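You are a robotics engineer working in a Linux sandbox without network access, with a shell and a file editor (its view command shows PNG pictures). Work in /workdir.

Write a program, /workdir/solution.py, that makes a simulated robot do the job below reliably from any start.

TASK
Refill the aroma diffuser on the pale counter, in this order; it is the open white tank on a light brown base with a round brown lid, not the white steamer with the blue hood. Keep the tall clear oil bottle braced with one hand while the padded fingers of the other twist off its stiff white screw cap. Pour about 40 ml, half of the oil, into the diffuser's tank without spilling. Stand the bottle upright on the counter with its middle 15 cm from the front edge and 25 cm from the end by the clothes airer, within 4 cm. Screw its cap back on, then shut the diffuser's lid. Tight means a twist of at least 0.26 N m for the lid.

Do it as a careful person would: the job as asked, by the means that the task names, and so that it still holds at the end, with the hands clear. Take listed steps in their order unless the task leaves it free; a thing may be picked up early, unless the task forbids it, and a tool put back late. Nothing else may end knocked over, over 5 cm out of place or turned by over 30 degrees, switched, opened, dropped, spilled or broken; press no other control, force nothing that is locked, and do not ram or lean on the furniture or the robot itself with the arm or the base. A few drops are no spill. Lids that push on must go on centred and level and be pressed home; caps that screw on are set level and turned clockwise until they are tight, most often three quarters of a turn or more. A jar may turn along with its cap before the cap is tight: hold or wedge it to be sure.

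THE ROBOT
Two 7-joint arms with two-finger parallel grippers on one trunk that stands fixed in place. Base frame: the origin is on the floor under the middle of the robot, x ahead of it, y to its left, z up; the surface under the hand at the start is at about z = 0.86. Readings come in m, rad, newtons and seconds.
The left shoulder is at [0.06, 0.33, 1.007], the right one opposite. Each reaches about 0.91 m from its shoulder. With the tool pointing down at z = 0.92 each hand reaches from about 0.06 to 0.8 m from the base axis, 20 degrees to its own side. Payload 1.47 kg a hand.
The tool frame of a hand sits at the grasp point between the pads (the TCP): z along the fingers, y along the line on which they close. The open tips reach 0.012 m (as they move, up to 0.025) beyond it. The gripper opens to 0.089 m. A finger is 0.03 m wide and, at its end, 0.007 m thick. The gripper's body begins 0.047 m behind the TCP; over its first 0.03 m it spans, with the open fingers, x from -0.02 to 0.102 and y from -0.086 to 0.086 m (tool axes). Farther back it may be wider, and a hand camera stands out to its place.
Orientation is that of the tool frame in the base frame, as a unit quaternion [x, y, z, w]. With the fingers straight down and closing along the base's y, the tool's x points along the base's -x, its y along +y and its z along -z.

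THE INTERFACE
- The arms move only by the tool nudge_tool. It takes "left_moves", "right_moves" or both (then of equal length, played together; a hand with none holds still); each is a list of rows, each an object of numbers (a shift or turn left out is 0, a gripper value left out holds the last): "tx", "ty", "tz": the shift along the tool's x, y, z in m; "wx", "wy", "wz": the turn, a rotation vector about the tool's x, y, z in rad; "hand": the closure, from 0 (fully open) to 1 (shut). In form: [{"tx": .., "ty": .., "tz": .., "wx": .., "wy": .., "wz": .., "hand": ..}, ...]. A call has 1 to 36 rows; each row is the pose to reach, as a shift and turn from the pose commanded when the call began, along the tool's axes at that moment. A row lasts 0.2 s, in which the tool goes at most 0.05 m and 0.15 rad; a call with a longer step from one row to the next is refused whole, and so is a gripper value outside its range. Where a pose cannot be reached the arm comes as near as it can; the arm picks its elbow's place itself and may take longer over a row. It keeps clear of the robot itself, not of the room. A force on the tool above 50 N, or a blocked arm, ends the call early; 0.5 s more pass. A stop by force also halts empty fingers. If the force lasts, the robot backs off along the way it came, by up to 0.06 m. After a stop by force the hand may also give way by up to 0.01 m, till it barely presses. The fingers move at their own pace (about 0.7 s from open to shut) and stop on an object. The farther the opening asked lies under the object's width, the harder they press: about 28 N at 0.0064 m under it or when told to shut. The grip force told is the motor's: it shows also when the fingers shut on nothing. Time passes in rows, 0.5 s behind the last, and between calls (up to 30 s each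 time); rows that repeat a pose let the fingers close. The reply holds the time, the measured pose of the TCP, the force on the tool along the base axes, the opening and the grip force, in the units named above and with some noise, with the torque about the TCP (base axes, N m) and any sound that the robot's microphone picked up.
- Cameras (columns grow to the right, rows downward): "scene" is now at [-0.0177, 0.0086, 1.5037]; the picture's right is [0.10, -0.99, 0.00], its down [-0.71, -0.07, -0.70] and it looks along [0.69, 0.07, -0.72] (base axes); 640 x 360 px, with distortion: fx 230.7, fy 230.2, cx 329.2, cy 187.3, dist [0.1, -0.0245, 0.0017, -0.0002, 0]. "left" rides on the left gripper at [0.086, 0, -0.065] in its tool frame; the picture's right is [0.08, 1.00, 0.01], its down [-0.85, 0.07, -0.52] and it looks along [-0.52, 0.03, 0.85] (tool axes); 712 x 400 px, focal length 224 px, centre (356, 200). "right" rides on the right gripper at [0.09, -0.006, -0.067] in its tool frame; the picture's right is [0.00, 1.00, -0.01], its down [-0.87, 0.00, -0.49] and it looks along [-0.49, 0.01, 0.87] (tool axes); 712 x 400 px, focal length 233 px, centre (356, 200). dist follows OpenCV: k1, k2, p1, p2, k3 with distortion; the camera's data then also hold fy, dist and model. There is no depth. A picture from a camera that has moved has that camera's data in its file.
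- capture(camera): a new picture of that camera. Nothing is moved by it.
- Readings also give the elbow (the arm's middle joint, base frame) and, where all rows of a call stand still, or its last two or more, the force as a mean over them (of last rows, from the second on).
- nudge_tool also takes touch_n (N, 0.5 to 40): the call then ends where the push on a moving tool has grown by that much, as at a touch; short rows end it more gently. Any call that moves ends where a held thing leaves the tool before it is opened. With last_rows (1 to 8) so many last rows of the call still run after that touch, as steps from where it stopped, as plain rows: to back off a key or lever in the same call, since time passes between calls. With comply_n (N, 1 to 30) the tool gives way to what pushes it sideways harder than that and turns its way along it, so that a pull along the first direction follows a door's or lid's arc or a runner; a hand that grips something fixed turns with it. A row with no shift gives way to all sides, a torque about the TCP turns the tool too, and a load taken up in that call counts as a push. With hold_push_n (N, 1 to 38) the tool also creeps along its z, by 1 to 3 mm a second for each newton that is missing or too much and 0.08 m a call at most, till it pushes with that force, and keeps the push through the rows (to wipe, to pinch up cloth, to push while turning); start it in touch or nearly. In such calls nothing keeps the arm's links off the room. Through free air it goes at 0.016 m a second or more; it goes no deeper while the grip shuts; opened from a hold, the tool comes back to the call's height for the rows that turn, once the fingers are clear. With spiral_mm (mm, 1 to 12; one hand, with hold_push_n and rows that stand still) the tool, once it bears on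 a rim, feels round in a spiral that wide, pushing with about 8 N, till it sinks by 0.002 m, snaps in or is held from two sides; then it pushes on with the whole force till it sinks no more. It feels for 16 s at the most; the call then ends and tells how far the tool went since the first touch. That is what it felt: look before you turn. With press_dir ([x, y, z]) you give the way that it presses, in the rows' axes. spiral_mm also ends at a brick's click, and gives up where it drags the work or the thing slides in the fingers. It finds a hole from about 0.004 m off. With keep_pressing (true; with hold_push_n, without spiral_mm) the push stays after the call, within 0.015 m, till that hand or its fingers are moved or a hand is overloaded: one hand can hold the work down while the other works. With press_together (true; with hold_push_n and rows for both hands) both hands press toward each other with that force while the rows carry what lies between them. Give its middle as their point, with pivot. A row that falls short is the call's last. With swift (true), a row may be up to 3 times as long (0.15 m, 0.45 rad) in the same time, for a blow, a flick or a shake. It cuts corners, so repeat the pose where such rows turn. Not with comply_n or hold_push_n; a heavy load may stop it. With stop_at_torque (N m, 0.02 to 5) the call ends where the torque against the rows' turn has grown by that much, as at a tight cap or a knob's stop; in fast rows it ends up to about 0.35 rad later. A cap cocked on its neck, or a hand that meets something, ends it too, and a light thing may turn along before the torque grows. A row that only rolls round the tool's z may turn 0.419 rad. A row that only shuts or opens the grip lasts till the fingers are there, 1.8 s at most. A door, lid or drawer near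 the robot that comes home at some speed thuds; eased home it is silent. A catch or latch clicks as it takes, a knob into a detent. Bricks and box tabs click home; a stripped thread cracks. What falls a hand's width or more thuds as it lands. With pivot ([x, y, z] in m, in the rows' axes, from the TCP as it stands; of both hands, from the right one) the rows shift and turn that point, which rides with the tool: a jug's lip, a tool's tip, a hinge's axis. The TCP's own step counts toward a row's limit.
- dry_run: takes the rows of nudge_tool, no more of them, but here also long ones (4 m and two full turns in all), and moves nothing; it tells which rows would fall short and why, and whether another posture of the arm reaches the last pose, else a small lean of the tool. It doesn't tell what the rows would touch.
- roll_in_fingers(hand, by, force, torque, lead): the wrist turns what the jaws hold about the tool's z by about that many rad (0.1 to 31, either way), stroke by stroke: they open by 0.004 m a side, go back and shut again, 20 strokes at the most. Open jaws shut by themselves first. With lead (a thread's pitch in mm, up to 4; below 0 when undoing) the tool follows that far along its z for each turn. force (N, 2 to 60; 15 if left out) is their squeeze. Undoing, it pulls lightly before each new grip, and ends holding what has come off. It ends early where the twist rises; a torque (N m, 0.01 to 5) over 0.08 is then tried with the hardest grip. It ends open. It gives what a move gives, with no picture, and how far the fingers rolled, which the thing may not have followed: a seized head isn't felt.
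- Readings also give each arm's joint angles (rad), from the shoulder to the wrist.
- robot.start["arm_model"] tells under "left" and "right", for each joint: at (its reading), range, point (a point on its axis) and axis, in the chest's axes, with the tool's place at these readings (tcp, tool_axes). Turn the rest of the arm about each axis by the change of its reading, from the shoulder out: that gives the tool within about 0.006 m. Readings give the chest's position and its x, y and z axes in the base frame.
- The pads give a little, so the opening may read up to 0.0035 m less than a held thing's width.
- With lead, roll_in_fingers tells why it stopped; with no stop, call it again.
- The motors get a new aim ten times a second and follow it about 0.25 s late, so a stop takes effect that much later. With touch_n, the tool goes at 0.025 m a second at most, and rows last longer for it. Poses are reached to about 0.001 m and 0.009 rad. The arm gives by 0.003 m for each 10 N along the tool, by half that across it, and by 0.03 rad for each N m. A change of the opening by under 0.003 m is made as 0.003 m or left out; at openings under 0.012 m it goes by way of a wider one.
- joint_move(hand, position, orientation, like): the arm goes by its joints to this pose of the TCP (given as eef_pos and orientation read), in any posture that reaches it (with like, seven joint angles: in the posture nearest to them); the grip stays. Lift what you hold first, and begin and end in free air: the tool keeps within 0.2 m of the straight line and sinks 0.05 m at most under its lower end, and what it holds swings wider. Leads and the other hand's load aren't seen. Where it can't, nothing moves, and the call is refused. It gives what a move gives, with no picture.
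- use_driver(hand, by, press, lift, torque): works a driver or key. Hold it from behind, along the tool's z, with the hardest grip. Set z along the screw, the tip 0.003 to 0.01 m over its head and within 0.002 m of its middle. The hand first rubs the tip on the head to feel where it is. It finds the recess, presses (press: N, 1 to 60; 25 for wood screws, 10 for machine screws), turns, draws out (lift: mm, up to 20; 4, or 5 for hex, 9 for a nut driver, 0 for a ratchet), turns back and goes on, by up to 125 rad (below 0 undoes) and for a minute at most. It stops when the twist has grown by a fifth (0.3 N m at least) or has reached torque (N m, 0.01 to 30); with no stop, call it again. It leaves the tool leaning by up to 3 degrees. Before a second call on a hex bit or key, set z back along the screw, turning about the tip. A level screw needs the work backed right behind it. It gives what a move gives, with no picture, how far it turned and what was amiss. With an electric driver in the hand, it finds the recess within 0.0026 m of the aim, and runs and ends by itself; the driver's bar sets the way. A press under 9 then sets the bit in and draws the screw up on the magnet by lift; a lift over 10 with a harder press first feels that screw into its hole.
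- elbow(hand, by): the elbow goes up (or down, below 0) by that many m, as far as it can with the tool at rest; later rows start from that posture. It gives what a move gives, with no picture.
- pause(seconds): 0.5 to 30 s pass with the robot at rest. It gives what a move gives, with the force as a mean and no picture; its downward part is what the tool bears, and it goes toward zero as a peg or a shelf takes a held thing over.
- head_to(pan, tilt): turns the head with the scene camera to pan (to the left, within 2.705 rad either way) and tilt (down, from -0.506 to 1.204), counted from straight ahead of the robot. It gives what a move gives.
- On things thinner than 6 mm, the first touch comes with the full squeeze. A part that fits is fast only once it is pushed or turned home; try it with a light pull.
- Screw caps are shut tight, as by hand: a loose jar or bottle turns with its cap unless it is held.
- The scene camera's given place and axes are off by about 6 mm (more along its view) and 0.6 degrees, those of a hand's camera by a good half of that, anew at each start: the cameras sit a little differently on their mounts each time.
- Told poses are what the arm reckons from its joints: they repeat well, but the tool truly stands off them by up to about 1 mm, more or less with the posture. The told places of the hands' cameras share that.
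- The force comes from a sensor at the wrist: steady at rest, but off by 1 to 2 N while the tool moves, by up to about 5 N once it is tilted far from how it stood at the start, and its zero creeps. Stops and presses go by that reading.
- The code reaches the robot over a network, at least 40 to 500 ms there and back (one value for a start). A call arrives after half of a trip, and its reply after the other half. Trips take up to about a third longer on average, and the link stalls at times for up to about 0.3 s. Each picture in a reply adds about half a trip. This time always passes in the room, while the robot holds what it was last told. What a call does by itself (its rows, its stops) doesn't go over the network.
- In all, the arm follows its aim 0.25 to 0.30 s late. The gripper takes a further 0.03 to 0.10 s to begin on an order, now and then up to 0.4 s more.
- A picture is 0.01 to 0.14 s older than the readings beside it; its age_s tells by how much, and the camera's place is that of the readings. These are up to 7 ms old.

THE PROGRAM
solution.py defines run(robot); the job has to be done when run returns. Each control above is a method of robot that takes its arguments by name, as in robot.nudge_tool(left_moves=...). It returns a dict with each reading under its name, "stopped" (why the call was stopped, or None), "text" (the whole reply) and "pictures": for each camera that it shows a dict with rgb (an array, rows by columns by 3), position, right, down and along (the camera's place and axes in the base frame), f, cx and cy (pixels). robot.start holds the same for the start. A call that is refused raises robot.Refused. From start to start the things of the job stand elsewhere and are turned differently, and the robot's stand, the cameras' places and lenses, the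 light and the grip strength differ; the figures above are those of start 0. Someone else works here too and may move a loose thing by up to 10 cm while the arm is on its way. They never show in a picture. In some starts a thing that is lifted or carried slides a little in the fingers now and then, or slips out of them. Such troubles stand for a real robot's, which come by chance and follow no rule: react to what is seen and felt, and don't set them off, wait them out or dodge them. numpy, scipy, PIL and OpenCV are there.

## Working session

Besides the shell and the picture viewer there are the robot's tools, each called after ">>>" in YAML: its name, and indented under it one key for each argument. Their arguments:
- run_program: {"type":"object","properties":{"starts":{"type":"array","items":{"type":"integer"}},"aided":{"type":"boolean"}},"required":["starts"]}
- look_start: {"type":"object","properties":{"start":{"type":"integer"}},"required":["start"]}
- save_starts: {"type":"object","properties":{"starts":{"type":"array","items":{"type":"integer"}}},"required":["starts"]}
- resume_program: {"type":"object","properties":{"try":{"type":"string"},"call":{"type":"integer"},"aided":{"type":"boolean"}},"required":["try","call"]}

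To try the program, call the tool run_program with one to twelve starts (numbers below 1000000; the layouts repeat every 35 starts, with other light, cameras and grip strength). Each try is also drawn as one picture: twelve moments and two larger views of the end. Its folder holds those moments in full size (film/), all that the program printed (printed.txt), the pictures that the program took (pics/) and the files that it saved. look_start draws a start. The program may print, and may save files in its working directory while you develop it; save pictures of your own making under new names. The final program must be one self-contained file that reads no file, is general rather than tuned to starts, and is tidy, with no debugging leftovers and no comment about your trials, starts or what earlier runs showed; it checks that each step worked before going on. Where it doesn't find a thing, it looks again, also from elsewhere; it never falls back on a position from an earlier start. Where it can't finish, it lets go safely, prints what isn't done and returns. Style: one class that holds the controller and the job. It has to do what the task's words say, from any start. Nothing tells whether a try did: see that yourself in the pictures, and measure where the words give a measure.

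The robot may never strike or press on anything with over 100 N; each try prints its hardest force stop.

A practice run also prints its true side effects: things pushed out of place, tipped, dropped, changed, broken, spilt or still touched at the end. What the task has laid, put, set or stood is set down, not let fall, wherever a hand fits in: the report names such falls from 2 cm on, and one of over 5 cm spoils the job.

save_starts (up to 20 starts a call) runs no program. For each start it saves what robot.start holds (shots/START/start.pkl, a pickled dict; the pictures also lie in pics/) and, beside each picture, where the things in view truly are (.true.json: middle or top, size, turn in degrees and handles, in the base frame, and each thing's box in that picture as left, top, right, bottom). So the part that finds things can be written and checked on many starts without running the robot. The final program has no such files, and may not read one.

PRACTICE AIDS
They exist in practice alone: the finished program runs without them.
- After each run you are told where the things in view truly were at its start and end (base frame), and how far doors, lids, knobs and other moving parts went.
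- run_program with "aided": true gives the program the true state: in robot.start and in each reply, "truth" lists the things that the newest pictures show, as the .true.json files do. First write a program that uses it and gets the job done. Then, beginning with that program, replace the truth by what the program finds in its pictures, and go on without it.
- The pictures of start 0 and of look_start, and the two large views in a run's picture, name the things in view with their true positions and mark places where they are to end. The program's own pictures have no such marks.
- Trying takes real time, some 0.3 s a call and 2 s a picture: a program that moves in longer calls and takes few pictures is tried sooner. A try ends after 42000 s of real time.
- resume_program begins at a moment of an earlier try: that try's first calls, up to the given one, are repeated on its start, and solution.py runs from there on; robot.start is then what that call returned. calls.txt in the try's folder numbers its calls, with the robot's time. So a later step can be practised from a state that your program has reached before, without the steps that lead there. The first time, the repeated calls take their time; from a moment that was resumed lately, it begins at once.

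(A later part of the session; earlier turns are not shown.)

```bash
cd /workdir; cat src/35_bottle.py src/37_cap.py src/40_arm.py src/45_motion.py
```

```text
    # ------------------------------------------------------------------ finding the bottle

    def line_map(self, view, blur):
        """The name of the view's map of thin blue lines, blurred by so many pixels."""
        name = "lines", blur
        if name not in view:
            lines = cv2.morphologyEx(-view["raw_warm"], cv2.MORPH_TOPHAT, np.ones((13, 13), np.uint8))
            lines = np.tanh(lines / 0.25)
            ridge = cv2.GaussianBlur(lines, (0, 0), blur) - cv2.GaussianBlur(lines, (0, 0), 4 + 1.5 * blur)
            view[name] = np.tanh(ridge * (1.5 + 1.5 * blur))
        return name

    def label_match(self, views, poses, blur):
        """How well the blue lines at the label's edges show where these bottle poses put them."""
        points = poses[0][:, None] + self.label_lines @ poses[1].swapaxes(1, 2)
        return np.mean([self.read(view, self.line_map(view, blur), points).mean(1) for view in views], 0)

    def fit_bottle(self, views, places):
        """Foot, yaw and match of the bottle that stands near one of the places."""
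        def score(blur):
            return lambda rows: (self.label_match(views, (rows[:, :3], self.turn(UP, rows[:, 3])), blur)
                                 - 30 * (rows[:, 2] - self.corner[2]) ** 2)

        rows = np.vstack([np.c_[places, np.full(len(places), yaw)] for yaw in (0, 30, 60)])
        values, found = score(3)(rows), []
        for _ in range(3):
            row = rows[values.argmax()]
            values[np.linalg.norm(rows[:, :3] - row[:3], axis=1) < 0.03] = -np.inf
            row, _ = self.search(score(2), row, [0.006, 0.006, 0.006, 15], 6, 96)
            found.append(self.search(score(1), row, [0.003, 0.003, 0.003, 5], 10, 96))
        row, match = max(found, key=lambda pair: pair[1])
        return row[:3], row[3], match

    def fit_held(self, view, guess):
        """The bottle's pose in the left hand's axes, and the match; the grip flattens it a little."""
        grasp = self.place(guess, GRASP_HEIGHT * UP)
        spread = np.array([0.012, 0.0015, 0.01, 4, 8, 1, 0.012])

        def poses(rows):
            axes = self.turn(rows[..., 3:6]) @ guess[1]
            return grasp + rows[..., :3] - GRASP_HEIGHT * axes[..., 2], axes

        def drawn(rows):
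            flat = np.diag([1, self.flattening(), 1]) + np.diag([0, 1, 0]) * rows[..., 6, None, None]
            return self.chain((view["tool"][0], view["tool"][1] @ flat), poses(rows))

        def misses(row, middles, weights):
            pixels = self.project(view, self.place(drawn(row), self.ring))
            across = self.unit(np.roll(pixels, 1, 0) - np.roll(pixels, -1, 0)) @ [[0, 1], [-1, 0]]
            return np.r_[weights * np.sum((pixels - middles) * across, 1), 0.2 * row / spread]

        row = np.zeros(7)
        for blur, scale in ((8, 1.0), (3, 0.4)):
            row, _ = self.search(lambda rows: self.label_match([view], drawn(rows), blur)
                                 - 0.005 * np.sum((rows / spread) ** 2, 1), row, scale * spread, 10, 160)
        for _ in range(4):
            seen = self.trace_ring(view, drawn(row))
            row = least_squares(misses, row, x_scale=spread, loss="cauchy", f_scale=0.4, args=seen).x
        view["bottle"] = drawn(row)
        foot, axes = poses(row)
        level = self.frame(axes[:, 2] * [1, 0, 1], axes[:, 0])
        return (foot * [1, 0, 1], level), self.label_match([view], drawn(row[None]), 1.5)[0]

    def flattening(self):
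        return min(self.width("left") / (2 * BODY_HALF), 1.0)

    def trace_ring(self, view, pose):
        """Pixels in the middle of the label's upper blue line, near where a pose puts it, and their weights."""
        pixels = self.project(view, self.place(pose, self.ring[:, None] + np.linspace(-0.005, 0.005, 41)[:, None] * UP))
        blue = np.nan_to_num(self.sample(-view["raw_warm"], pixels))
        blue -= np.percentile(blue, 25, axis=1, keepdims=True)
        shares = np.maximum(blue - blue.max(1, keepdims=True) / 2, 1e-9)[..., None]
        return np.sum(shares * pixels, 1) / shares.sum(1), np.minimum(blue.max(1) / 0.3, 1)

    # ------------------------------------------------------------------ finding a fallen cap

    def edge_map(self, view, blur):
        """The name of the view's map of edges, as complex numbers that turn twice as fast as the edge does."""
        name = "edges", blur
        if name not in view:
            down, right = np.gradient(view["light"])
            squared = (right + 1j * down) ** 2
            view[name] = gaussian_filter(squared / (np.abs(squared) + 0.025 ** 2), blur)
        return name

    def cap_match(self, view, centres, axes, blur):
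        """How well the rims and sides of caps with these centres and axes show as edges."""
        frames = self.frame(axes, view["position"] - centres).swapaxes(1, 2)
        circle, run = self.outline(CAP_RADIUS - 0.0005, 0), np.linspace(-0.5, 0.5, 7)[:, None] * CAP_LENGTH * UP
        points = np.vstack([circle + run[0], circle + run[-1], run[1:-1] + circle[6], run[1:-1] + circle[18]])
        tangents = np.vstack([self.unit(np.cross(UP, circle))] * 2 + [UP] * 10)
        rays = (frames @ (view["position"] - centres)[..., None])[:, None, :, 0] - points
        shown = (np.sum((rays * points)[..., :2], -1) > 0) | (rays[..., 2] * points[:, 2] > 0) | (tangents[:, 2] > 0)
        pixels, ahead = (self.project(view, centres[:, None] + (points + step * tangents) @ frames) for step in (0, 0.001))
        edges = np.nan_to_num(self.sample(view[self.edge_map(view, blur)], pixels))
        return np.sum(shown * np.real(edges * np.exp(-2j * np.angle((ahead - pixels) @ [1j, -1]))), 1) / 46

    def fit_cap(self, view, place):
        """Centre, axis and match of a cap that stands or lies on the counter near a place."""
        found, steps = [], np.arange(-0.016, 0.017, 0.004)
        for dip, height, azimuths in ((-90, CAP_LENGTH / 2, [0]), (0, CAP_RADIUS, np.arange(0, 180, 20))):
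            def score(blur):
                return lambda rows: (self.cap_match(view, rows[:, :3], self.heading(rows[:, 3], dip), blur)
                                     - 2000 * (rows[:, 2] - self.corner[2] - height) ** 2)

            rows = self.grid(place[0] + steps, place[1] + steps, [self.corner[2] + height], azimuths)
            row, match = self.search(score(0.7), rows[score(2)(rows).argmax()], [0.002, 0.002, 0.002, 8], 8, 64)
            found.append((np.array([*row[:2], rows[0, 2]]), self.heading(row[3], dip), match))
        return max(found, key=lambda entry: entry[2])

    def spot_cap(self, view):
        """The best fit of a cap to the small pale things that have bare counter round them."""
        pale = (np.hypot(view["warm"], view["pink"]) < 0.15) & (view["light"] > np.median(view["light"]) - 0.9)
        detail = np.minimum(gaussian_filter(np.hypot(*np.gradient(view["light"])), 1.5) / 0.05, 1)
        view["marked"], view["bare"] = pale * detail, pale * (1 - detail)
        places = self.on_counter(*self.grid(np.arange(0.01, WALL_DEPTH, 0.008), np.arange(0.01, 1.1, 0.008)).T, CAP_RADIUS)
        marked, bare = (self.read(view, name, places[:, None] + self.outline(radius, 0)).mean(1)
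                        for name, radius in (("marked", CAP_RADIUS), ("bare", 0.045)))
        values, found = marked * bare, []
        for _ in range(4):
            place = places[values.argmax()]
            centre, axis, match = self.fit_cap(view, place)
            found.append((centre, axis, match * values.max()))
            values[np.linalg.norm(places - place, axis=1) < 0.04] = 0
        return max(found, key=lambda entry: entry[2])

    def closed_end(self, view, centre, axis):
        """The cap's axis, turned toward its closed end; the open one looks dark inside."""
        axis = axis * np.sign(axis @ (view["position"] - centre))
        end = self.place((centre, self.frame(axis, self.heading(45, 45))), self.outline(0.007, CAP_LENGTH / 2))
        inside, around = (np.median(self.read(view, "light", points)) for points in (end, centre + self.outline(0.04, 0)))
        return -axis if inside < around - 0.8 else axis

    # ------------------------------------------------------------------ what the arms can reach

    def arm_frames(self, hand, joints):
        """Tool poses, joint points and joint axes for rows of joint angles."""
        model, chest = self.robot.start["arm_model"][hand], np.array(self.robot.start["chest position"])
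        axes, shift, points, lines = np.tile(np.eye(3), (len(joints), 1, 1)), chest, [], []
        for point, axis, angles in zip(model["point"], self.unit(model["axis"]), (joints - model["at"]).T):
            points.append(axes @ point + shift)
            lines.append(axes @ axis)
            cross, angles = np.cross(np.eye(3), axis), angles[:, None, None]
            axes = axes @ (np.eye(3) + np.sin(angles) * cross + (1 - np.cos(angles)) * (cross @ cross))
            shift = points[-1] - axes @ point
        tool = axes @ model["tcp"] + shift, axes @ np.transpose(model["tool_axes"])
        return tool, np.stack(points, 1), np.stack(lines, 1)

    def trace_arm(self, hand, paths):
        """Follow paths (path, step) from the present posture: forearm points, and the reach to spare in m."""
        low, high = np.transpose(self.robot.start["arm_model"][hand]["range"])
        joints = np.tile(self.reading[hand + "_joint angles"], (len(paths[0]), 1))
        traced, spare = [], []
        for position, axes in zip(paths[0].swapaxes(0, 1), paths[1].swapaxes(0, 1)):
            for _ in range(4):
                tool, points, lines = self.arm_frames(hand, joints)
                error = np.c_[position - tool[0], 0.125 * np.cross(tool[1], axes, axis=1).sum(2)]
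                rates = np.concatenate([np.cross(lines, tool[0][:, None] - points), 0.25 * lines], 2)
                step = (rates @ np.linalg.solve(rates.swapaxes(1, 2) @ rates + 2e-4 * np.eye(6), error[..., None]))[..., 0]
                joints = np.clip(joints + step / np.maximum(1, 3 * np.abs(step).max(1, keepdims=True)), low, high)
            forearm = np.linspace(points[:, 4], points[:, 3], 5, axis=1)
            traced.append(np.concatenate([forearm, forearm[:, :2] + 0.065 * lines[:, 5:6]], 1))
            stretch = np.linalg.norm(points[:, 4] - points[:, 0], axis=1)
            spare.append(np.min([0.2 * np.minimum(joints - low, high - joints).min(1), ARM_SPAN - stretch,
                                 0.06 - 10 * np.linalg.norm(error, axis=1)], 0))
        return np.stack(traced, 1), np.stack(spare, 1)

    def room_distance(self, points, things, lid=True):
        """Distance of points from the furniture, the diffuser and upright things (place, radius, height)."""
        def outside(*gaps):
            gaps = np.array(gaps)
            return np.linalg.norm(np.maximum(gaps, 0), axis=0) + np.minimum(gaps.max(0), 0)

        depth, left, height = np.moveaxis((points - self.corner) @ self.counter_axes, -1, 0)
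        gaps = [height, WALL_DEPTH - depth, outside(SHELF[0] - depth, -left - SHELF[1], SHELF[2] - height),
                outside(AIRER_GAP - left, -depth), np.linalg.norm(points[..., :2], axis=-1) - TRUNK_RADIUS]
        gaps += [outside(np.linalg.norm((points - place)[..., :2], axis=-1) - radius, height - top)
                 for place, radius, top in things]
        body, hood = self.diffuser_poses(self.diffuser)
        local = self.place(self.inverse(body), points)
        for half, top, squareness in ((0.065, 0.046, 8), (0.051, RIM_HEIGHT, 4)):
            gaps.append(outside(np.linalg.norm(local[..., :2], squareness, -1) - half, local[..., 2] - top))
        if lid:
            x, y, z = np.moveaxis(self.place(self.inverse(hood), points), -1, 0)
            gaps.append(outside(np.hypot(x + HINGE[0], y) - np.interp(z, *zip(*LID_PROFILE)), -z, z - LID_PROFILE[-1][0]))
            gaps.append(outside(np.abs(x + TAB_ROOT) - (TAB_END - TAB_ROOT), np.abs(y) - 0.014, np.abs(z) - TAB_BACK))
        return np.min(gaps, 0)

    def rate_paths(self, hand, paths, balls, things, lid=True, first=0):
        """The least room, in m, that each path leaves to the arm and to balls on the tool, from a step on."""
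        forearm, spare = self.trace_arm(hand, paths)
        centres = np.concatenate([paths[0][:, :, None] + balls[:, :3] @ paths[1].swapaxes(2, 3), forearm], 2)
        radii = np.r_[balls[:, 3], 0.048, 0.048, 0.052, 0.06, 0.075, 0.048, 0.048]
        return np.minimum((self.room_distance(centres[:, first:], things, lid) - radii).min((1, 2)), spare[:, first:].min(1))

    # ------------------------------------------------------------------ moving

    @staticmethod
    def angle_between(first, second):
        return np.degrees(Rotation.from_matrix(first.T @ second).magnitude())

    def is_at(self, hand, pose):
        position, axes = self.pose(hand)
        return np.linalg.norm(position - pose[0]) < 0.015 and self.angle_between(axes, pose[1]) < 5

    @staticmethod
    def blend(poses, shares):
        """The poses at fractional indices into a list of poses."""
        marks = np.arange(len(poses))
        positions = np.transpose([np.interp(shares, marks, column) for column in zip(*(p for p, _ in poses))])
        return positions, Slerp(marks, Rotation.from_matrix([axes for _, axes in poses]))(shares).as_matrix()

    def routes(self, hand, pose_lists, steps=5):
        """Paths (path, step) from where the hand is through each list of poses."""
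        paths = [self.blend([self.pose(hand), *poses], np.arange(1, steps * len(poses) + 1) / steps) for poses in pose_lists]
        return tuple(np.array(part) for part in zip(*paths))

    def follow(self, hand, poses, speed=0.18, spin=36.0, touch=None, rest=1):
        """Go through the poses, easing in and out. With a touch force, tells whether that ended the move."""
        poses = [self.pose(hand), *poses]
        times = np.cumsum([0] + [1e-4 + max(np.linalg.norm(b[0] - a[0]) / speed, self.angle_between(a[1], b[1]) / spin)
                                 for a, b in zip(poses, poses[1:])])
        marks = np.linspace(0, times[-1], int(times[-1] / (29 * ROW_TIME)) + 2)
        for begin, end in zip(marks, marks[1:]):
            count = int((end - begin) / ROW_TIME) + 3
            pace = np.minimum(np.minimum(np.arange(1, count + 1), np.arange(count, 0, -1)), 3)
            moments = begin + (end - begin) * np.cumsum([*pace] + [0] * rest) / pace.sum()
            shifts, turns = self.chain(self.inverse(self.pose(hand)),
                                       self.blend(poses, np.interp(moments, times, np.arange(len(poses)))))
            rows = [dict(zip(("tx", "ty", "tz", "wx", "wy", "wz"), row))
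                    for row in np.c_[shifts, Rotation.from_matrix(turns).as_rotvec()].tolist()]
            self.reading = self.robot.nudge_tool(**{hand + "_moves": rows}, **({"touch_n": touch} if touch else {}))
            if self.reading["stopped"]:
                if touch and "force on the tool changed" in self.reading["stopped"]:
                    return True
                raise RuntimeError(self.reading["stopped"])
        if not self.is_at(hand, poses[-1]):
            raise RuntimeError(f"the {hand} hand did not get where it should")
        return False

    def shift(self, hand, by, **options):
        position, axes = self.pose(hand)
        return self.follow(hand, [(position + by, axes)], **options)

    def grip(self, hand, closure):
        self.reading = self.robot.nudge_tool(**{hand + "_moves": [{"hand": closure}] * 2})
        return self.width(hand)

    def width(self, hand):
        return self.reading[hand + "_grip_width"]

    def pointing(self, azimuth, dip=0.0):
        """Tool axes with the fingers along this heading; the camera is on top, or below past a dip of 90."""
        return self.frame(self.heading(azimuth, dip), self.heading(azimuth, dip - 90))

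    def ways(self, hand, targets, rises=(0, 0.06, 0.12)):
        """Paths (path, step) to each of some pointing poses, the target of each path, and the cost of its detour.

        They swing round either way, may arch upward, and may point the fingers down while they swing.
        """
        def aims(axes):
            return self.azimuth(axes[..., 1]) + 90, np.degrees(np.arctan2(-axes[..., 2, 2], axes[..., 2, 0]))

        start, axes = self.pose(hand)
        choice, long_way, rise, steep = self.grid(range(len(targets)), [0, 1], rises, [0, 1]).T[..., None]
        ends, end_axes = (np.array(part)[choice.astype(int)] for part in zip(*targets))
        (azimuth, dip), (end_azimuth, end_dip) = aims(axes), aims(end_axes)
        swing = self.wrap(end_azimuth - azimuth)
        swing -= long_way * np.copysign(360, swing)
        shares = np.arange(1, 13) / 12
        middle = np.minimum(4 * np.minimum(shares, 1 - shares), 1)
        dips = dip + (end_dip - dip) * shares
        positions = start + (ends - start) * shares[:, None] + (rise * middle)[..., None] * UP
        axes = self.pointing(azimuth + swing * np.clip(shares + steep * (shares - 0.5), 0, 1),
                             dips + steep * middle * (90 - dips))
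        return (positions, axes), choice[:, 0].astype(int), (0.001 * steep + 2e-5 * np.abs(swing) + 0.02 * rise)[:, 0]

    def travel(self, hand, targets, **options):
        """Take a hand to the first of some pointing poses that has room, by a way that has room too."""
        balls, things = OPEN_HAND_BALLS, list(self.neighbours)
        if self.held and hand == "left":
            balls = self.loaded_balls()
        elif self.held:
            things += self.bottle_columns()
        paths, choice, detour = self.ways(hand, targets)
        room = self.rate_paths(hand, paths, balls, things)
        best = np.argmax(np.minimum(room, 0.02) - 0.001 * choice - detour)
        if room[best] < -0.01:
            raise RuntimeError(f"the {hand} hand has no room to move")
        self.follow(hand, list(zip(paths[0][best], paths[1][best])), **options)

    def post(self, hand):
        """A hand's waiting pose, from which its camera overlooks the work."""
        depth, along, height, dip = POSTS[hand]
        return self.on_counter(depth, along, height), self.pointing(USUAL_AZIMUTH[hand], dip)

    def withdraw(self, hand):
        """Open a hand, draw it back and take it to its post."""
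        if self.width(hand) < 0.08:
            self.grip(hand, 0.0)
        if not self.is_at(hand, self.post(hand)):
            position, axes = self.pose(hand)
            if position[2] < self.corner[2] + 0.24:
                self.shift(hand, -0.085 * axes[:, 2], speed=0.06)
            self.travel(hand, [self.post(hand)])
            if hand == "left":
                self.raise_left_elbow()

    def raise_left_elbow(self):
        self.reading = self.robot.elbow(hand="left", by=0.3)
```

```bash
cd /workdir; cat src/50_take.py src/55_cap.py
```

```text
    # ------------------------------------------------------------------ looking round

    def survey(self):
        """Calibrate the hand cameras, then find the counter and what stands on it."""
        views = [self.make_view(*pair) for pair in self.robot.start["pictures"].items()]
        for view in views:
            if view["camera"] in HANDS:
                self.calibrate_camera(view)
        pan, tilt = self.reading["head pan, tilt"]
        for glance in (0.4, -0.4, None):
            if self.fit_counter(views, COUNTER_HEIGHT) > 0.1:
                break
            if glance is None:
                raise RuntimeError("the counter's corner was not found")
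            self.reading = self.robot.head_to(pan=pan + glance, tilt=tilt + 0.15)
            views.append(self.look("scene"))
        for hand in HANDS[::-1]:
            self.follow(hand, [self.post(hand)])
        self.raise_left_elbow()
        later = [self.look(camera) for camera in CAMERAS]
        self.fit_counter(views + later, COUNTER_HEIGHT)
        self.neighbours = self.find_neighbours(views + later)
        self.find_diffuser(later)

    def best_diffuser(self, views, guesses):
        return max((self.fit_diffuser(views, guess) for guess in [*guesses, self.spot_diffuser(views)]),
                   key=lambda pair: pair[1])

    def find_diffuser(self, views, lid_angles=()):
        """Find the diffuser where it was last seen, also with its lid at other angles, or open anywhere else."""
        known = [] if self.diffuser is None else [self.with_lid(angle) for angle in (self.diffuser[4], *lid_angles)]
        for pan in (None, 0.3, -0.3):
            if pan is not None:
                self.reading = self.robot.head_to(pan=pan, tilt=0.7)
                views = [self.look("scene"), self.look("right")]
            state, match = self.best_diffuser(views, known)
            if match > 0.4:
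                self.diffuser = state
                return
        raise RuntimeError("the diffuser was not found")

    def differs(self, state):
        """Whether a state is too far from the diffuser's for both to be the same."""
        return np.linalg.norm(state[:2] - self.diffuser[:2]) > 0.02 or abs(self.wrap(state[3] - self.diffuser[3])) > 15

    def update_diffuser(self, cameras):
        """Find the diffuser anew in a clear view; tells whether it has moved."""
        known = self.diffuser
        self.find_diffuser([self.look(camera) for camera in cameras])
        if self.differs(known):
            return True
        self.diffuser = known
        return False

    def diffuser_seems_moved(self):
        """Whether the diffuser, which an arm may partly hide, shows clearly better somewhere else."""
        views = [self.look("scene"), self.look("right")]
        state, match = self.best_diffuser(views, [self.diffuser])
        return self.differs(state) and match > max(self.fit_diffuser(views, self.diffuser, 0)[1] + 0.1, 0.3)

    def find_bottle(self):
        """Foot and yaw of the standing bottle, looked for from the waiting places too if need be."""
        for attempt in range(3):
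            views = [self.look(camera) for camera in CAMERAS]
            foot, yaw, match = self.fit_bottle(views, self.counter_places(0, 0.008))
            if np.linalg.norm(views[1]["position"] - foot) < 0.36:
                foot, yaw, match = self.fit_bottle(views[1:2], foot + self.grid(*[np.arange(-0.02, 0.021, 0.005)] * 2, [0]))
            if match > 0.1:
                return foot, yaw
            if attempt == 0:
                for hand in HANDS:
                    self.withdraw(hand)
            else:
                self.follow("left", [(self.on_counter(0.2, 0.2, 0.33), self.pointing(-80, 35))])
        raise RuntimeError("the bottle was not found standing")

    # ------------------------------------------------------------------ taking the bottle

    def approach_poses(self, foot, azimuth):
        """The left hand's stations on its way to the bottle; the last is the grasp."""
        grasp, between = foot + GRASP_HEIGHT * UP, (azimuth - 85) / 2
        return [(grasp - back * self.heading(a) + rise * UP, self.pointing(a))
                for a, back, rise in ((between, 0.17, 0.1), (azimuth, 0.125, 0.04), (azimuth, 0.08, 0), (azimuth, 0.001, 0))]

    def above_cap(self, foot, twist=0.0, rise=0.0):
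        return foot + (CAP_GRIP_HEIGHT + rise) * UP, self.pointing(USUAL_AZIMUTH["right"] + twist, 90)

    def rate_grasps(self, feet, azimuths):
        """The room for the left hand to take the bottle from these sides and for the right to reach its cap."""
        ways = self.routes("left", [self.approach_poses(*pair) for pair in zip(feet, azimuths)], 3)
        tops = self.routes("right", [[self.above_cap(foot, rise=0.05)] for foot in feet])
        return np.minimum(self.rate_paths("left", ways, OPEN_HAND_BALLS, self.neighbours),
                          self.rate_paths("right", tops, HAND_BALLS, self.neighbours, first=-1))

    def take_bottle(self):
        """Close the left hand on two flat sides of the bottle, looking anew at each station on the way."""
        for hand in HANDS:
            self.withdraw(hand)
        station, seen, resets = 0, None, 0
        for _ in range(16):
            foot, yaw = self.find_bottle()
            if station and np.linalg.norm(foot - seen) > 0.025:
                self.shift("left", 0.04 * UP - 0.05 * self.pose("left")[1][:, 2])
                station = 0
                continue
            seen, self.corner[2] = foot, foot[2]
            if station == 0:
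                faces = self.wrap(yaw + 90, 90) - 90
                skews = np.array([0, -4, 4, -8, 8])
                room = self.rate_grasps([foot] * len(skews), faces + skews)
                best = np.argmax(np.minimum(room, 0.015) - 0.001 * np.abs(skews))
                if room[best] < 0.01 - 0.004 * resets:
                    self.make_room(foot, yaw)
                    resets += 1
                    continue
                azimuth, skew = faces + skews[best], skews[best]
            azimuth += self.wrap(yaw + skew - azimuth, 90)
            poses = self.approach_poses(foot, azimuth)
            if station < len(poses) - 1:
                self.follow("left", [poses[station]], 0.12)
                station += 1
            else:
                return self.close_on_bottle(poses[-1], (foot, self.turn(UP, azimuth - skew)))
        raise RuntimeError("the hand does not get to the bottle")

    def close_on_bottle(self, grasp, bottle):
        if self.follow("left", [(self.place(grasp, -0.06 * UP), grasp[1]), grasp], touch=8):
            raise RuntimeError("the left hand met something on its way")
        self.grip("left", 1.0)
        foot, axes = self.chain(self.inverse(self.pose("left")), bottle)
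        held, match = self.fit_held(self.look("left"), (foot * [1, 0, 1], axes))
        if not self.holds_bottle() or match < 0.12:
            raise RuntimeError("the fingers missed the bottle")
        self.held = held

    def holds_bottle(self):
        return 0.05 < self.width("left") < 0.082

    def check_hold(self):
        """See how the bottle sits in the fingers now; gives the view."""
        view = self.look("left")
        held, match = self.fit_held(view, self.held)
        if match > 0.12:
            self.held = held
        return view

    def lift_bottle(self):
        if self.bottle_pose()[0][2] < self.corner[2] + 0.02:
            self.shift("left", 0.04 * UP, speed=0.04)
        self.check_hold()

    def bottle_pose(self):
        return self.chain(self.pose("left"), self.held)

    def bottle_columns(self):
        """The held bottle as upright things (place, radius, height) that the arms keep off."""
        foot = self.bottle_pose()[0]
        return [(foot, radius, foot[2] - self.corner[2] + top) for radius, top in ((0.045, 0.15), (0.024, CAP_TOP))]

    def make_room(self, foot, yaw):
        """Stand the shut bottle so that the left hand can get at it."""
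        options = self.grid(np.arange(-0.12, 0.05, 0.04), np.arange(-0.12, 0.13, 0.04), [-100, -88, -76])
        feet = foot + options * [1, 1, 0]
        depth = (feet - self.corner) @ self.counter_axes[:, 0]
        room = np.min([self.rate_grasps(feet, options[:, 2]), depth - 0.08, np.full(len(feet), 0.018),
                       self.room_distance(feet + 0.09 * UP, self.neighbours) - 0.06], 0)
        best = np.argmax(room - 0.05 * np.linalg.norm(options[:, :2], axis=1) - 1e-4 * np.abs(options[:, 2] + 88))
        self.move_by_cap(foot, feet[best], self.wrap(options[best, 2] - yaw, 90))

    def move_by_cap(self, foot, goal, twist):
        """With the right hand on its cap, lift the shut bottle a little and stand it elsewhere."""
        self.travel("right", [self.above_cap(foot, -twist / 2, 0.06)])
        if np.linalg.norm(self.find_bottle()[0] - foot) < 0.015:
            self.follow("right", [self.above_cap(foot, -twist / 2)], 0.05)
            self.grip("right", 1.0)
        if self.holds_cap():
            self.follow("right", [self.above_cap(foot, -twist / 2, 0.008), self.above_cap(goal, twist / 2, 0.008)], 0.06, 25)
            self.shift("right", -0.012 * UP, speed=0.008, touch=4)
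        self.withdraw("right")

    # ------------------------------------------------------------------ the cap

    def on_neck(self, rise=0.0):
        """The right hand's pose on the cap of the held bottle, or so far above it."""
        return self.place(self.bottle_pose(), self.neck_offset + (CAP_GRIP_HEIGHT + rise) * UP), self.pointing(140, 90)

    def holds_cap(self):
        return abs(self.width("right") - 2 * CAP_RADIUS) < 0.003

    def turn_cap(self, sense, torque, wanted):
        """Roll the cap in the fingers; tells whether that ended for the wanted reason."""
        self.reading = self.robot.roll_in_fingers(hand="right", by=12 * sense, force=60, lead=CAP_LEAD * sense, torque=torque)
        self.cap_turn += self.reading["fingers rolled"]
        return wanted in (self.reading["stopped"] or "")

    def lift_cap(self):
        """Undo the cap that is between the fingers and lift it off the neck."""
        if not self.turn_cap(-1, 2.0, "come off"):
            raise RuntimeError("the cap did not come off")
        self.cap_state, self.cap_turn = "loose", 0.0
        self.neck_offset = self.place(self.inverse(self.bottle_pose()), self.pose("right")[0]) * [1, 1, 0]
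        self.grip("right", 1.0)
        if self.shift("right", 0.04 * UP, touch=10) or not self.holds_cap():
            raise RuntimeError("the cap could not be lifted")

    def grip_at_neck(self):
        """Close the right hand where the cap sits on the bottle; tells whether it is there."""
        self.withdraw("right")
        self.travel("right", [self.on_neck(0.05)])
        self.follow("right", [self.on_neck()], 0.05)
        self.grip("right", 1.0)
        if not self.holds_cap():
            self.withdraw("right")
        return self.holds_cap()

    def unscrew_cap(self):
        """Take the cap off. If it had come loose before and isn't on the neck, it has fallen and is fetched later."""
        if self.grip_at_neck():
            self.lift_cap()
        elif self.cap_state == "tight":
            raise RuntimeError("the fingers missed the cap")
        self.hold_cap_aside()
        self.cap_state = "off"

    def hold_cap_aside(self):
        """Keep the cap upright out of the way, with the diffuser in view beside the fingers."""
        place = self.on_counter(0.2, 0.6, 0.28)
        azimuths = self.azimuth(self.diffuser[:3] - place) + np.array([135, 125, 115, 100])
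        self.travel("right", [(place, axes) for axes in self.pointing(azimuths, 90)], speed=0.12)

    def put_cap_down(self, dip=90):
        """Set the cap on the counter; with a shallow dip it is turned over by a quarter turn."""
        self.travel("right", [(self.on_counter(*CAP_SPOT, 0.06), self.pointing(azimuth, dip)) for azimuth in (60, 30, 90)])
        self.shift("right", -0.05 * UP, speed=0.015, touch=3)
        self.grip("right", 0.0)
        self.shift("right", 0.06 * UP)

    def look_down(self, place, height):
        """A view of the right camera straight down on a place, from this height over the counter."""
        eye, mount = np.r_[place[:2], self.corner[2] + height], self.inverse(self.mounts["right"])[0]
        self.travel("right", [(eye - axes @ mount, axes) for axes in self.pointing([60, 20, 100, -20], 60)])
        return self.look("right")

    def find_cap(self):
        """Centre and axis, toward the closed end, of the cap that lies on the counter."""
        for depth, along in ((0.22, 0.42), (0.22, 0.65), (0.22, 0.26), (0.36, 0.45), (0.15, 0.85)):
            centre, _, match = self.spot_cap(self.look_down(self.on_counter(depth, along), 0.4))
            if match > 0.24:
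                centre, axis, match = self.spot_cap(self.look_down(centre, 0.27))
                if match > 0.28:
                    view = self.look_down(centre - 0.07 * np.sign(axis[0]) * axis, 0.25)
                    return centre, self.closed_end(view, centre, axis)
        raise RuntimeError("the fallen cap was not found")

    def fetch_cap(self):
        """Pick the cap off the counter; where it isn't upright, it is turned over step by step first."""
        self.lift_bottle()
        self.travel("left", [(self.on_counter(0.18, 0.09, 0.2), self.pointing(USUAL_AZIMUTH["left"]))], speed=0.1)
        for _ in range(5):
            self.grip("right", 0.0)
            centre, axis = self.find_cap()
            azimuths = [70, 115, 25, 160, -20] if abs(axis[2]) > 0.5 else self.azimuth(axis) + np.array([0, -18, 18])
            dip, height = (110, 0.03) if axis[2] < -0.5 else (90, 0.026)
            grasp = np.r_[centre[:2], self.corner[2] + height]
            self.travel("right", [(grasp + 0.04 * UP, axes) for axes in self.pointing(azimuths, dip)])
            if np.linalg.norm(self.spot_cap(self.look("right"))[0] - centre) > 0.015:
                continue
            if not self.shift("right", -0.04 * UP, touch=5):
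                self.grip("right", 1.0)
            self.shift("right", 0.05 * UP, speed=0.06)
            if self.holds_cap() and axis[2] > 0.5:
                return self.hold_cap_aside()
            if self.holds_cap():
                self.put_cap_down(30)
        raise RuntimeError("the fallen cap could not be picked up")

    def seat_cap(self):
        """Lower the cap over the neck. Where it lands on the rim, the torque tells which way to go."""
        offset = self.neck_offset
        self.travel("right", [self.on_neck(0.05)], speed=0.12)
        for _ in range(10):
            self.follow("right", [self.on_neck(0.042)], 0.05, rest=3)
            free = np.array(self.reading["right_ft_torque"])
            self.follow("right", [self.on_neck(-0.014)], 0.01, touch=5)
            if not self.holds_cap():
                raise RuntimeError("the cap has slipped from the fingers")
            if self.pose("right")[0][2] < self.on_neck(0.013)[0][2]:
                self.cap_state = "loose"
                return
            self.shift("right", -0.005 * UP, speed=0.01, rest=3)
            lean = np.cross(UP, np.array(self.reading["right_ft_torque"]) - free)
            self.shift("right", 0.01 * UP, speed=0.03)
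            self.neck_offset = self.neck_offset + 0.0015 * self.unit(lean) @ self.bottle_pose()[1]
        self.neck_offset = offset
        self.shift("right", 0.03 * UP)
        self.put_cap_down()
        raise RuntimeError("the cap does not go over the neck")

    def screw_cap_on(self):
        """Seat the cap and turn it tight; one that binds too early sits askew and is taken off again."""
        if self.cap_state == "off" and self.holds_cap():
            self.seat_cap()
        elif not self.grip_at_neck():
            self.cap_state = "off"
            self.stand_bottle()
            self.seat_cap()
        if not self.turn_cap(1, CAP_TORQUE, "rose to the torque"):
            raise RuntimeError("the cap does not get tight")
        if self.cap_turn < 2.5:
            self.lift_cap()
            self.cap_state = "off"
            raise RuntimeError("the cap sits askew")
        self.neighbours += self.bottle_columns()
        self.cap_state, self.held = "tight", None
```

```bash
cd /workdir; cat src/58_oil.py src/60_pour.py src/70_lid.py src/80_job.py
```

```text
    # ------------------------------------------------------------------ the oil

    def gauge_oil(self, view):
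        """The volume in the tilted bottle, from the oil's edge against the label; None where no edge shows."""
        up = self.bottle_pose()[1][2]
        wall = self.outline(INNER_HALF, 0, BODY_SQUARENESS, 120)
        lowest = np.min(wall @ up)
        rise = (wall @ up - lowest) / up[2]
        edge, tips = (wall - rise[:, None] * UP)[rise < 0.025], np.arange(0.035, 0.125, 0.0002)
        pixels = self.project(view, self.place(view["bottle"], edge + tips[:, None, None] * UP))
        yellow = np.nan_to_num(self.sample(view["raw_warm"] / 2 - view["raw_pink"], pixels))
        yellow = np.clip(yellow - np.percentile(yellow[-200:], 40), 0, 0.2).mean(1)
        steps = yellow[:-20] - yellow[20:]
        if steps.max() < 0.04:
            return None
        across = np.arange(-0.0395, 0.04, 0.001)
        floor = self.grid(across, across, [0])
        floor = floor[np.linalg.norm(floor, BODY_SQUARENESS, 1) < INNER_HALF]
        return np.maximum(tips[steps.argmax() + 10] - INNER_FLOOR - (floor @ up - lowest) / up[2], 0).sum()

    def measure_oil(self):
        """Let the oil settle and gauge it; what is expected counts as one more reading."""
        self.reading = self.robot.pause(seconds=1.5)
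        volumes = [self.gauge_oil(self.check_hold()) for _ in range(2)]
        self.oil = np.median([self.oil] + [volume for volume in volumes if volume is not None])

    # ------------------------------------------------------------------ pouring

    def pour_poses(self, plans, tilts):
        """Bottle poses (plan, step) with the mouth over the tank.

        A plan is (azimuth of the pour, the bottle's yaw from that, the mouth's height over the rim,
        its shifts away from the lid and short of the middle, and the bow of the way there in x, y, z).
        """
        toward, tilts = self.heading(plans[:, :1]), np.asarray(tilts, float)[None]
        axes = self.turn(np.cross(UP, toward), tilts) @ self.turn(UP, plans[:, :1] + plans[:, 1:2])
        rim = self.place(self.diffuser_poses(self.diffuser)[0], [-1, 0, 0] * plans[:, None, 3:4] + RIM_HEIGHT * UP)
        away = np.maximum(POUR_START - tilts, 0)[..., None] * 0.002
        mouth = rim + (plans[:, None, 2:3] + away) * UP - (plans[:, None, 4:5] + away) * toward
        return mouth - MOUTH_HEIGHT * axes[..., 2], axes

    def carry_poses(self, plans, bottle, steps=9):
        """Bottle poses (plan, step) from a pose that is tilted straight ahead to the tank, at that same tilt."""
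        share = np.arange(1, steps + 1) / steps
        first = self.azimuth(bottle[1][:, 2])
        pour = first + (plans[:, :1] - first) * share
        axes = (self.turn(np.cross(UP, self.heading(pour)), CARRY_TILT) @ self.turn(UP, pour + plans[:, 1:2] * share))
        grasp = GRASP_HEIGHT * UP, np.eye(3)
        start, end = self.chain(bottle, grasp)[0], self.chain(self.pour_poses(plans, [CARRY_TILT]), grasp)[0]
        way = start + (end - start) * share[:, None] + plans[:, None, 5:] * np.sin(np.pi * share)[:, None]
        return way - GRASP_HEIGHT * axes[..., 2], axes

    def plan_pour(self):
        """The plan that leaves room for hand and bottle and keeps the mouth low over the tank's middle."""
        def room(plans, first=0):
            poses = zip(self.carry_poses(plans, self.bottle_pose()), self.pour_poses(plans, [POUR_START, 107]))
            paths = self.chain([np.concatenate(parts, 1) for parts in poses], self.inverse(self.held))
            return self.rate_paths("left", paths, self.loaded_balls(), self.neighbours, first=first)

        def score(plans, first=0):
            plans[:, 2:5] = np.clip(plans[:, 2:5], [0.042, 0, 0.008], [0.1, 0.014, 0.022])
            return (np.minimum(room(plans, first), 0.02) - plans[:, 2:5] @ [0.15, 0.4, 0] - 0.4 * np.abs(plans[:, 4] - 0.012)
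                    - 0.01 * np.linalg.norm(plans[:, 5:], axis=1) - 5e-5 * np.abs(self.wrap(plans[:, 1], 90)))

        plans = self.grid(np.arange(-170, 130, 10), np.arange(-105, 106, 15), [0.045, 0.09], [0.008], [0.014], [0], [0], [0])
        plans[:, 0] -= plans[:, 1]
        bows = self.grid([0], [0], [0], [0], [0], [0, -0.07, -0.14], [0, -0.08, 0.08, 0.16], [0.01, 0.06, 0.11])
        values, found = score(plans, -3), []
        for _ in range(8):
            plan = plans[values.argmax()]
            values[np.abs(plans[:, :2] - plan[:2]).max(1) < 20] = -np.inf
            plan, _ = self.search(lambda rows: score(rows, -3), plan, [8, 10, 0.015, 0.005, 0.004, 0, 0, 0], 8, 64)
            plan = plan + bows[score(plan + bows).argmax()]
            found.append(self.search(score, plan, [2, 3, 0.004, 0.002, 0.002, 0.03, 0.03, 0.02], 8, 64))
            if found[-1][1] > 0.01:
                break
        plan = max(found, key=lambda pair: pair[1])[0][None]
        return plan, room(plan)[0]

    def loaded_balls(self):
        return np.vstack([OPEN_HAND_BALLS, np.c_[self.place(self.held, BOTTLE_BALLS[:, :3]), BOTTLE_BALLS[:, 3]]])

    def carry(self, poses, spin=30.0, rest=1):
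        """Move the held bottle through these poses."""
        self.follow("left", [self.chain(pose, self.inverse(self.held)) for pose in poses], 0.12, spin, rest=rest)

    def ready_pose(self):
        """The bottle in the free air over the front of the counter, tilted straight ahead."""
        axes = self.turn(UP, USUAL_AZIMUTH["left"]) @ self.turn([0, 1, 0], CARRY_TILT)
        return self.on_counter(0.14, 0.26, 0.2) - GRASP_HEIGHT * axes[:, 2], axes

    def pour_oil(self):
        """Gauge the oil, pour, and gauge again until enough has gone."""
        self.lift_bottle()
        self.travel("left", [self.chain(self.ready_pose(), self.inverse(self.held))], speed=0.12, spin=30)
        self.measure_oil()
        if self.oil_to_keep is None:
            self.oil_to_keep = self.oil - (DOSE + self.oil / 2) / 2
        tilt, tipped = EMPTY_TILT - self.oil_to_keep / KEPT_PER_DEGREE, True
        for _ in range(5):
            if self.oil < self.oil_to_keep + 5:
                return
            self.raise_left_elbow()
            false_alarm = not self.update_diffuser(("scene", "right")) and not tipped
            tipped = self.visit_tank(tilt, watchful=not false_alarm)
            if tipped:
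                self.measure_oil()
                tilt += np.clip((self.oil - self.oil_to_keep) / KEPT_PER_DEGREE, 0, 2)
        raise RuntimeError("too little oil has gone into the tank")

    def visit_tank(self, tilt, watchful):
        """Carry the bottle to the tank, tip it and bring it back; gives False if the diffuser moved meanwhile."""
        plan, room = self.plan_pour()
        if room < -0.005:
            raise RuntimeError("there is no room to pour")
        way, passed = list(zip(*(part[0] for part in self.carry_poses(plan, self.bottle_pose())))), [self.bottle_pose()]
        try:
            for leg in (way[:5], way[5:]):
                self.carry(leg)
                passed += leg
                self.check_hold()
                if watchful and self.diffuser_seems_moved():
                    return False
            self.tip(plan, tilt)
            return True
        finally:
            self.carry(passed[::-1])

    def tip(self, plan, tilt):
        def through(tilts, spin, rest=1):
            self.carry(zip(*(part[0] for part in self.pour_poses(plan, tilts))), spin, rest)

        through([82, POUR_START], 20)
        self.oil = self.oil_to_keep
        through([tilt], 6, 9)
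        through([POUR_START], 25)
        through([82, CARRY_TILT], 25)

    def stand_bottle(self):
        """Stand the bottle at its place and brace it there; a fallen cap is taken out of the way first."""
        if not self.holds_cap():
            self.fetch_cap()
        self.set_bottle_down()
        self.grip("left", 0.0)
        self.grip("left", 1.0)
        self.held = self.held[0], self.frame([1, 0, 0], UP)
        self.check_hold()
        foot, axes = self.bottle_pose()
        if not self.holds_bottle() or np.linalg.norm(foot - self.on_counter(*GOAL)) > 0.02 or axes[2, 2] < 0.998:
            raise RuntimeError("the bottle does not stand at its place")

    def set_bottle_down(self):
        axes = self.pointing(USUAL_AZIMUTH["left"])
        self.travel("left", [(self.on_counter(*GOAL, 0.025) - axes @ self.held[0], axes)], speed=0.1, spin=30)
        self.raise_left_elbow()
        if not self.shift("left", -0.04 * UP, speed=0.01, touch=4):
            raise RuntimeError("the bottle did not meet the counter")

    # ------------------------------------------------------------------ the diffuser's lid

    def lid_poses(self, axes, angles):
        """Tool poses that put the lowest edge of the shut fingertips behind the lid's tab at these angles."""
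        edge = axes @ [-0.014 * np.clip(5 * axes[2, 0], -1, 1), 0, SHUT_TIP]
        poses = []
        for angle in angles:
            lid = self.diffuser_poses(self.with_lid(angle))[1]
            cos, sin, _ = 0.007 * self.heading(angle)
            poses.append((self.place(lid, [-TAB_PUSH - cos, 0, TAB_BACK + sin]) - edge, axes))
        return poses

    def lid_stations(self, axes):
        """The hand's way to the open lid's tab, by a place from which its camera sees the diffuser."""
        behind = self.lid_poses(axes, [self.diffuser[4] + 12])[0][0]
        return [(behind + 0.07 * UP - 0.06 * axes[:, 2] * [1, 1, 0], axes), (behind + 0.035 * UP, axes), (behind, axes)]

    def plan_lid(self):
        """The room, the hand and its way to the lid: it should point nearly along the hinge to push the tab."""
        sides, skews, dips = self.grid([-90, 90], np.arange(-64, 65, 8), np.arange(10, 91, 10)).T
        options = self.pointing(self.diffuser[3] + sides + skews, dips)
        askew = np.abs(options[:, :, 2] @ self.heading(self.diffuser[3])) + np.abs(skews) / 200
        pushes = [self.lid_stations(axes) + self.lid_poses(axes, [75, 50, 25, 0]) for axes in options]
        found = []
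        for hand in HANDS:
            ways, choice, detour = self.ways(hand, [push[0] for push in pushes], rises=(0.03,))
            paths = [np.concatenate([ways[part], np.array([[pose[part] for pose in push] for push in pushes])[choice]], 1)
                     for part in (0, 1)]
            room = np.minimum(self.rate_paths(hand, ways, OPEN_HAND_BALLS, self.neighbours),
                              self.rate_paths(hand, paths, HAND_BALLS, self.neighbours, lid=False))
            values = np.minimum(room, 0.025) - (0.03 * askew - 2e-5 * dips)[choice] - detour
            best = values.argmax()
            found.append((values[best], room[best], hand, list(zip(ways[0][best], ways[1][best]))))
        return max(found, key=lambda entry: entry[0])[1:]

    def inspect_lid(self):
        """Take both hands clear and see the lid; tells whether it is shut."""
        for hand in HANDS[::-1]:
            self.withdraw(hand)
        self.find_diffuser([self.look(camera) for camera in CAMERAS], lid_angles=(0, 40))
        return self.diffuser[4] < 5

    def shut_lid(self):
        """Push the lid down by its tab with shut fingertips, and press it lightly on the rim."""
        if self.inspect_lid():
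            return
        room, hand, way = self.plan_lid()
        if room < -0.005:
            raise RuntimeError("the lid is out of reach")
        self.follow(hand, way)
        planned, axes = self.diffuser, way[-1][1]
        self.find_diffuser([self.look(camera) for camera in HANDS])
        if self.differs(planned):
            raise RuntimeError("the diffuser has moved")
        self.grip(hand, 1.0)
        self.follow(hand, self.lid_stations(axes)[1:2])
        arc = self.lid_poses(axes, np.linspace(self.diffuser[4] + 12, 8, 14))
        if not self.follow(hand, arc, 0.04, touch=6):
            self.follow(hand, self.lid_poses(axes, [0, -6]), 0.008, touch=5)
        reached = np.argmin([np.linalg.norm(position - self.pose(hand)[0]) for position, _ in arc])
        self.follow(hand, [(position + 0.015 * UP, axes) for position, _ in arc[reached::-1]] + way[-1:], 0.1)
        self.follow(hand, [*way[::-1], self.post(hand)])
        if not self.inspect_lid():
            raise RuntimeError("the lid is still open")

    # ------------------------------------------------------------------ the job

    def check_bottle_place(self):
        """See that the bottle still stands at its place, and put it back there if it has been moved."""
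        goal = self.on_counter(*GOAL)
        for _ in range(3):
            self.withdraw("right")
            foot, _ = self.find_bottle()
            if np.linalg.norm(foot - goal) < 0.025:
                return
            self.move_by_cap(foot, goal, 0)
        raise RuntimeError("the bottle stands too far from its place")

    def let_go(self):
        """Set down what the hands hold and take them clear, as far as that can be done."""
        for hand in HANDS[::-1]:
            try:
                if hand == "right" and self.cap_state == "off" and self.holds_cap():
                    self.put_cap_down()
                if hand == "left" and self.held and self.bottle_pose()[0][2] > self.corner[2] + 0.01:
                    self.set_bottle_down()
                self.withdraw(hand)
            except (RuntimeError, self.robot.Refused) as trouble:
                print(f"The {hand} hand could not be taken clear: {trouble}")

    def attempt(self, step):
        """Do a step, anew from where things are if it goes wrong; gives the last trouble if it never works."""
        for _ in range(4):
            try:
                return step()
            except (RuntimeError, self.robot.Refused) as error:
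                trouble = str(error)
        return trouble

    def run(self):
        steps = (("find the things", self.survey), ("brace the bottle", self.take_bottle),
                 ("unscrew the cap", self.unscrew_cap), ("pour the oil", self.pour_oil),
                 ("stand the bottle", self.stand_bottle), ("screw the cap on", self.screw_cap_on),
                 ("shut the lid", self.shut_lid), ("check the bottle's place", self.check_bottle_place))
        for index, (_, step) in enumerate(steps):
            trouble = self.attempt(step)
            if trouble:
                self.let_go()
                print(f"Not done: {', '.join(name for name, _ in steps[index:])}. Reason: {trouble}")
                return
        print(f"Done; about {self.oil:.0f} ml of oil are left in the bottle.")


def run(robot):
    DiffuserRefill(robot).run()
```

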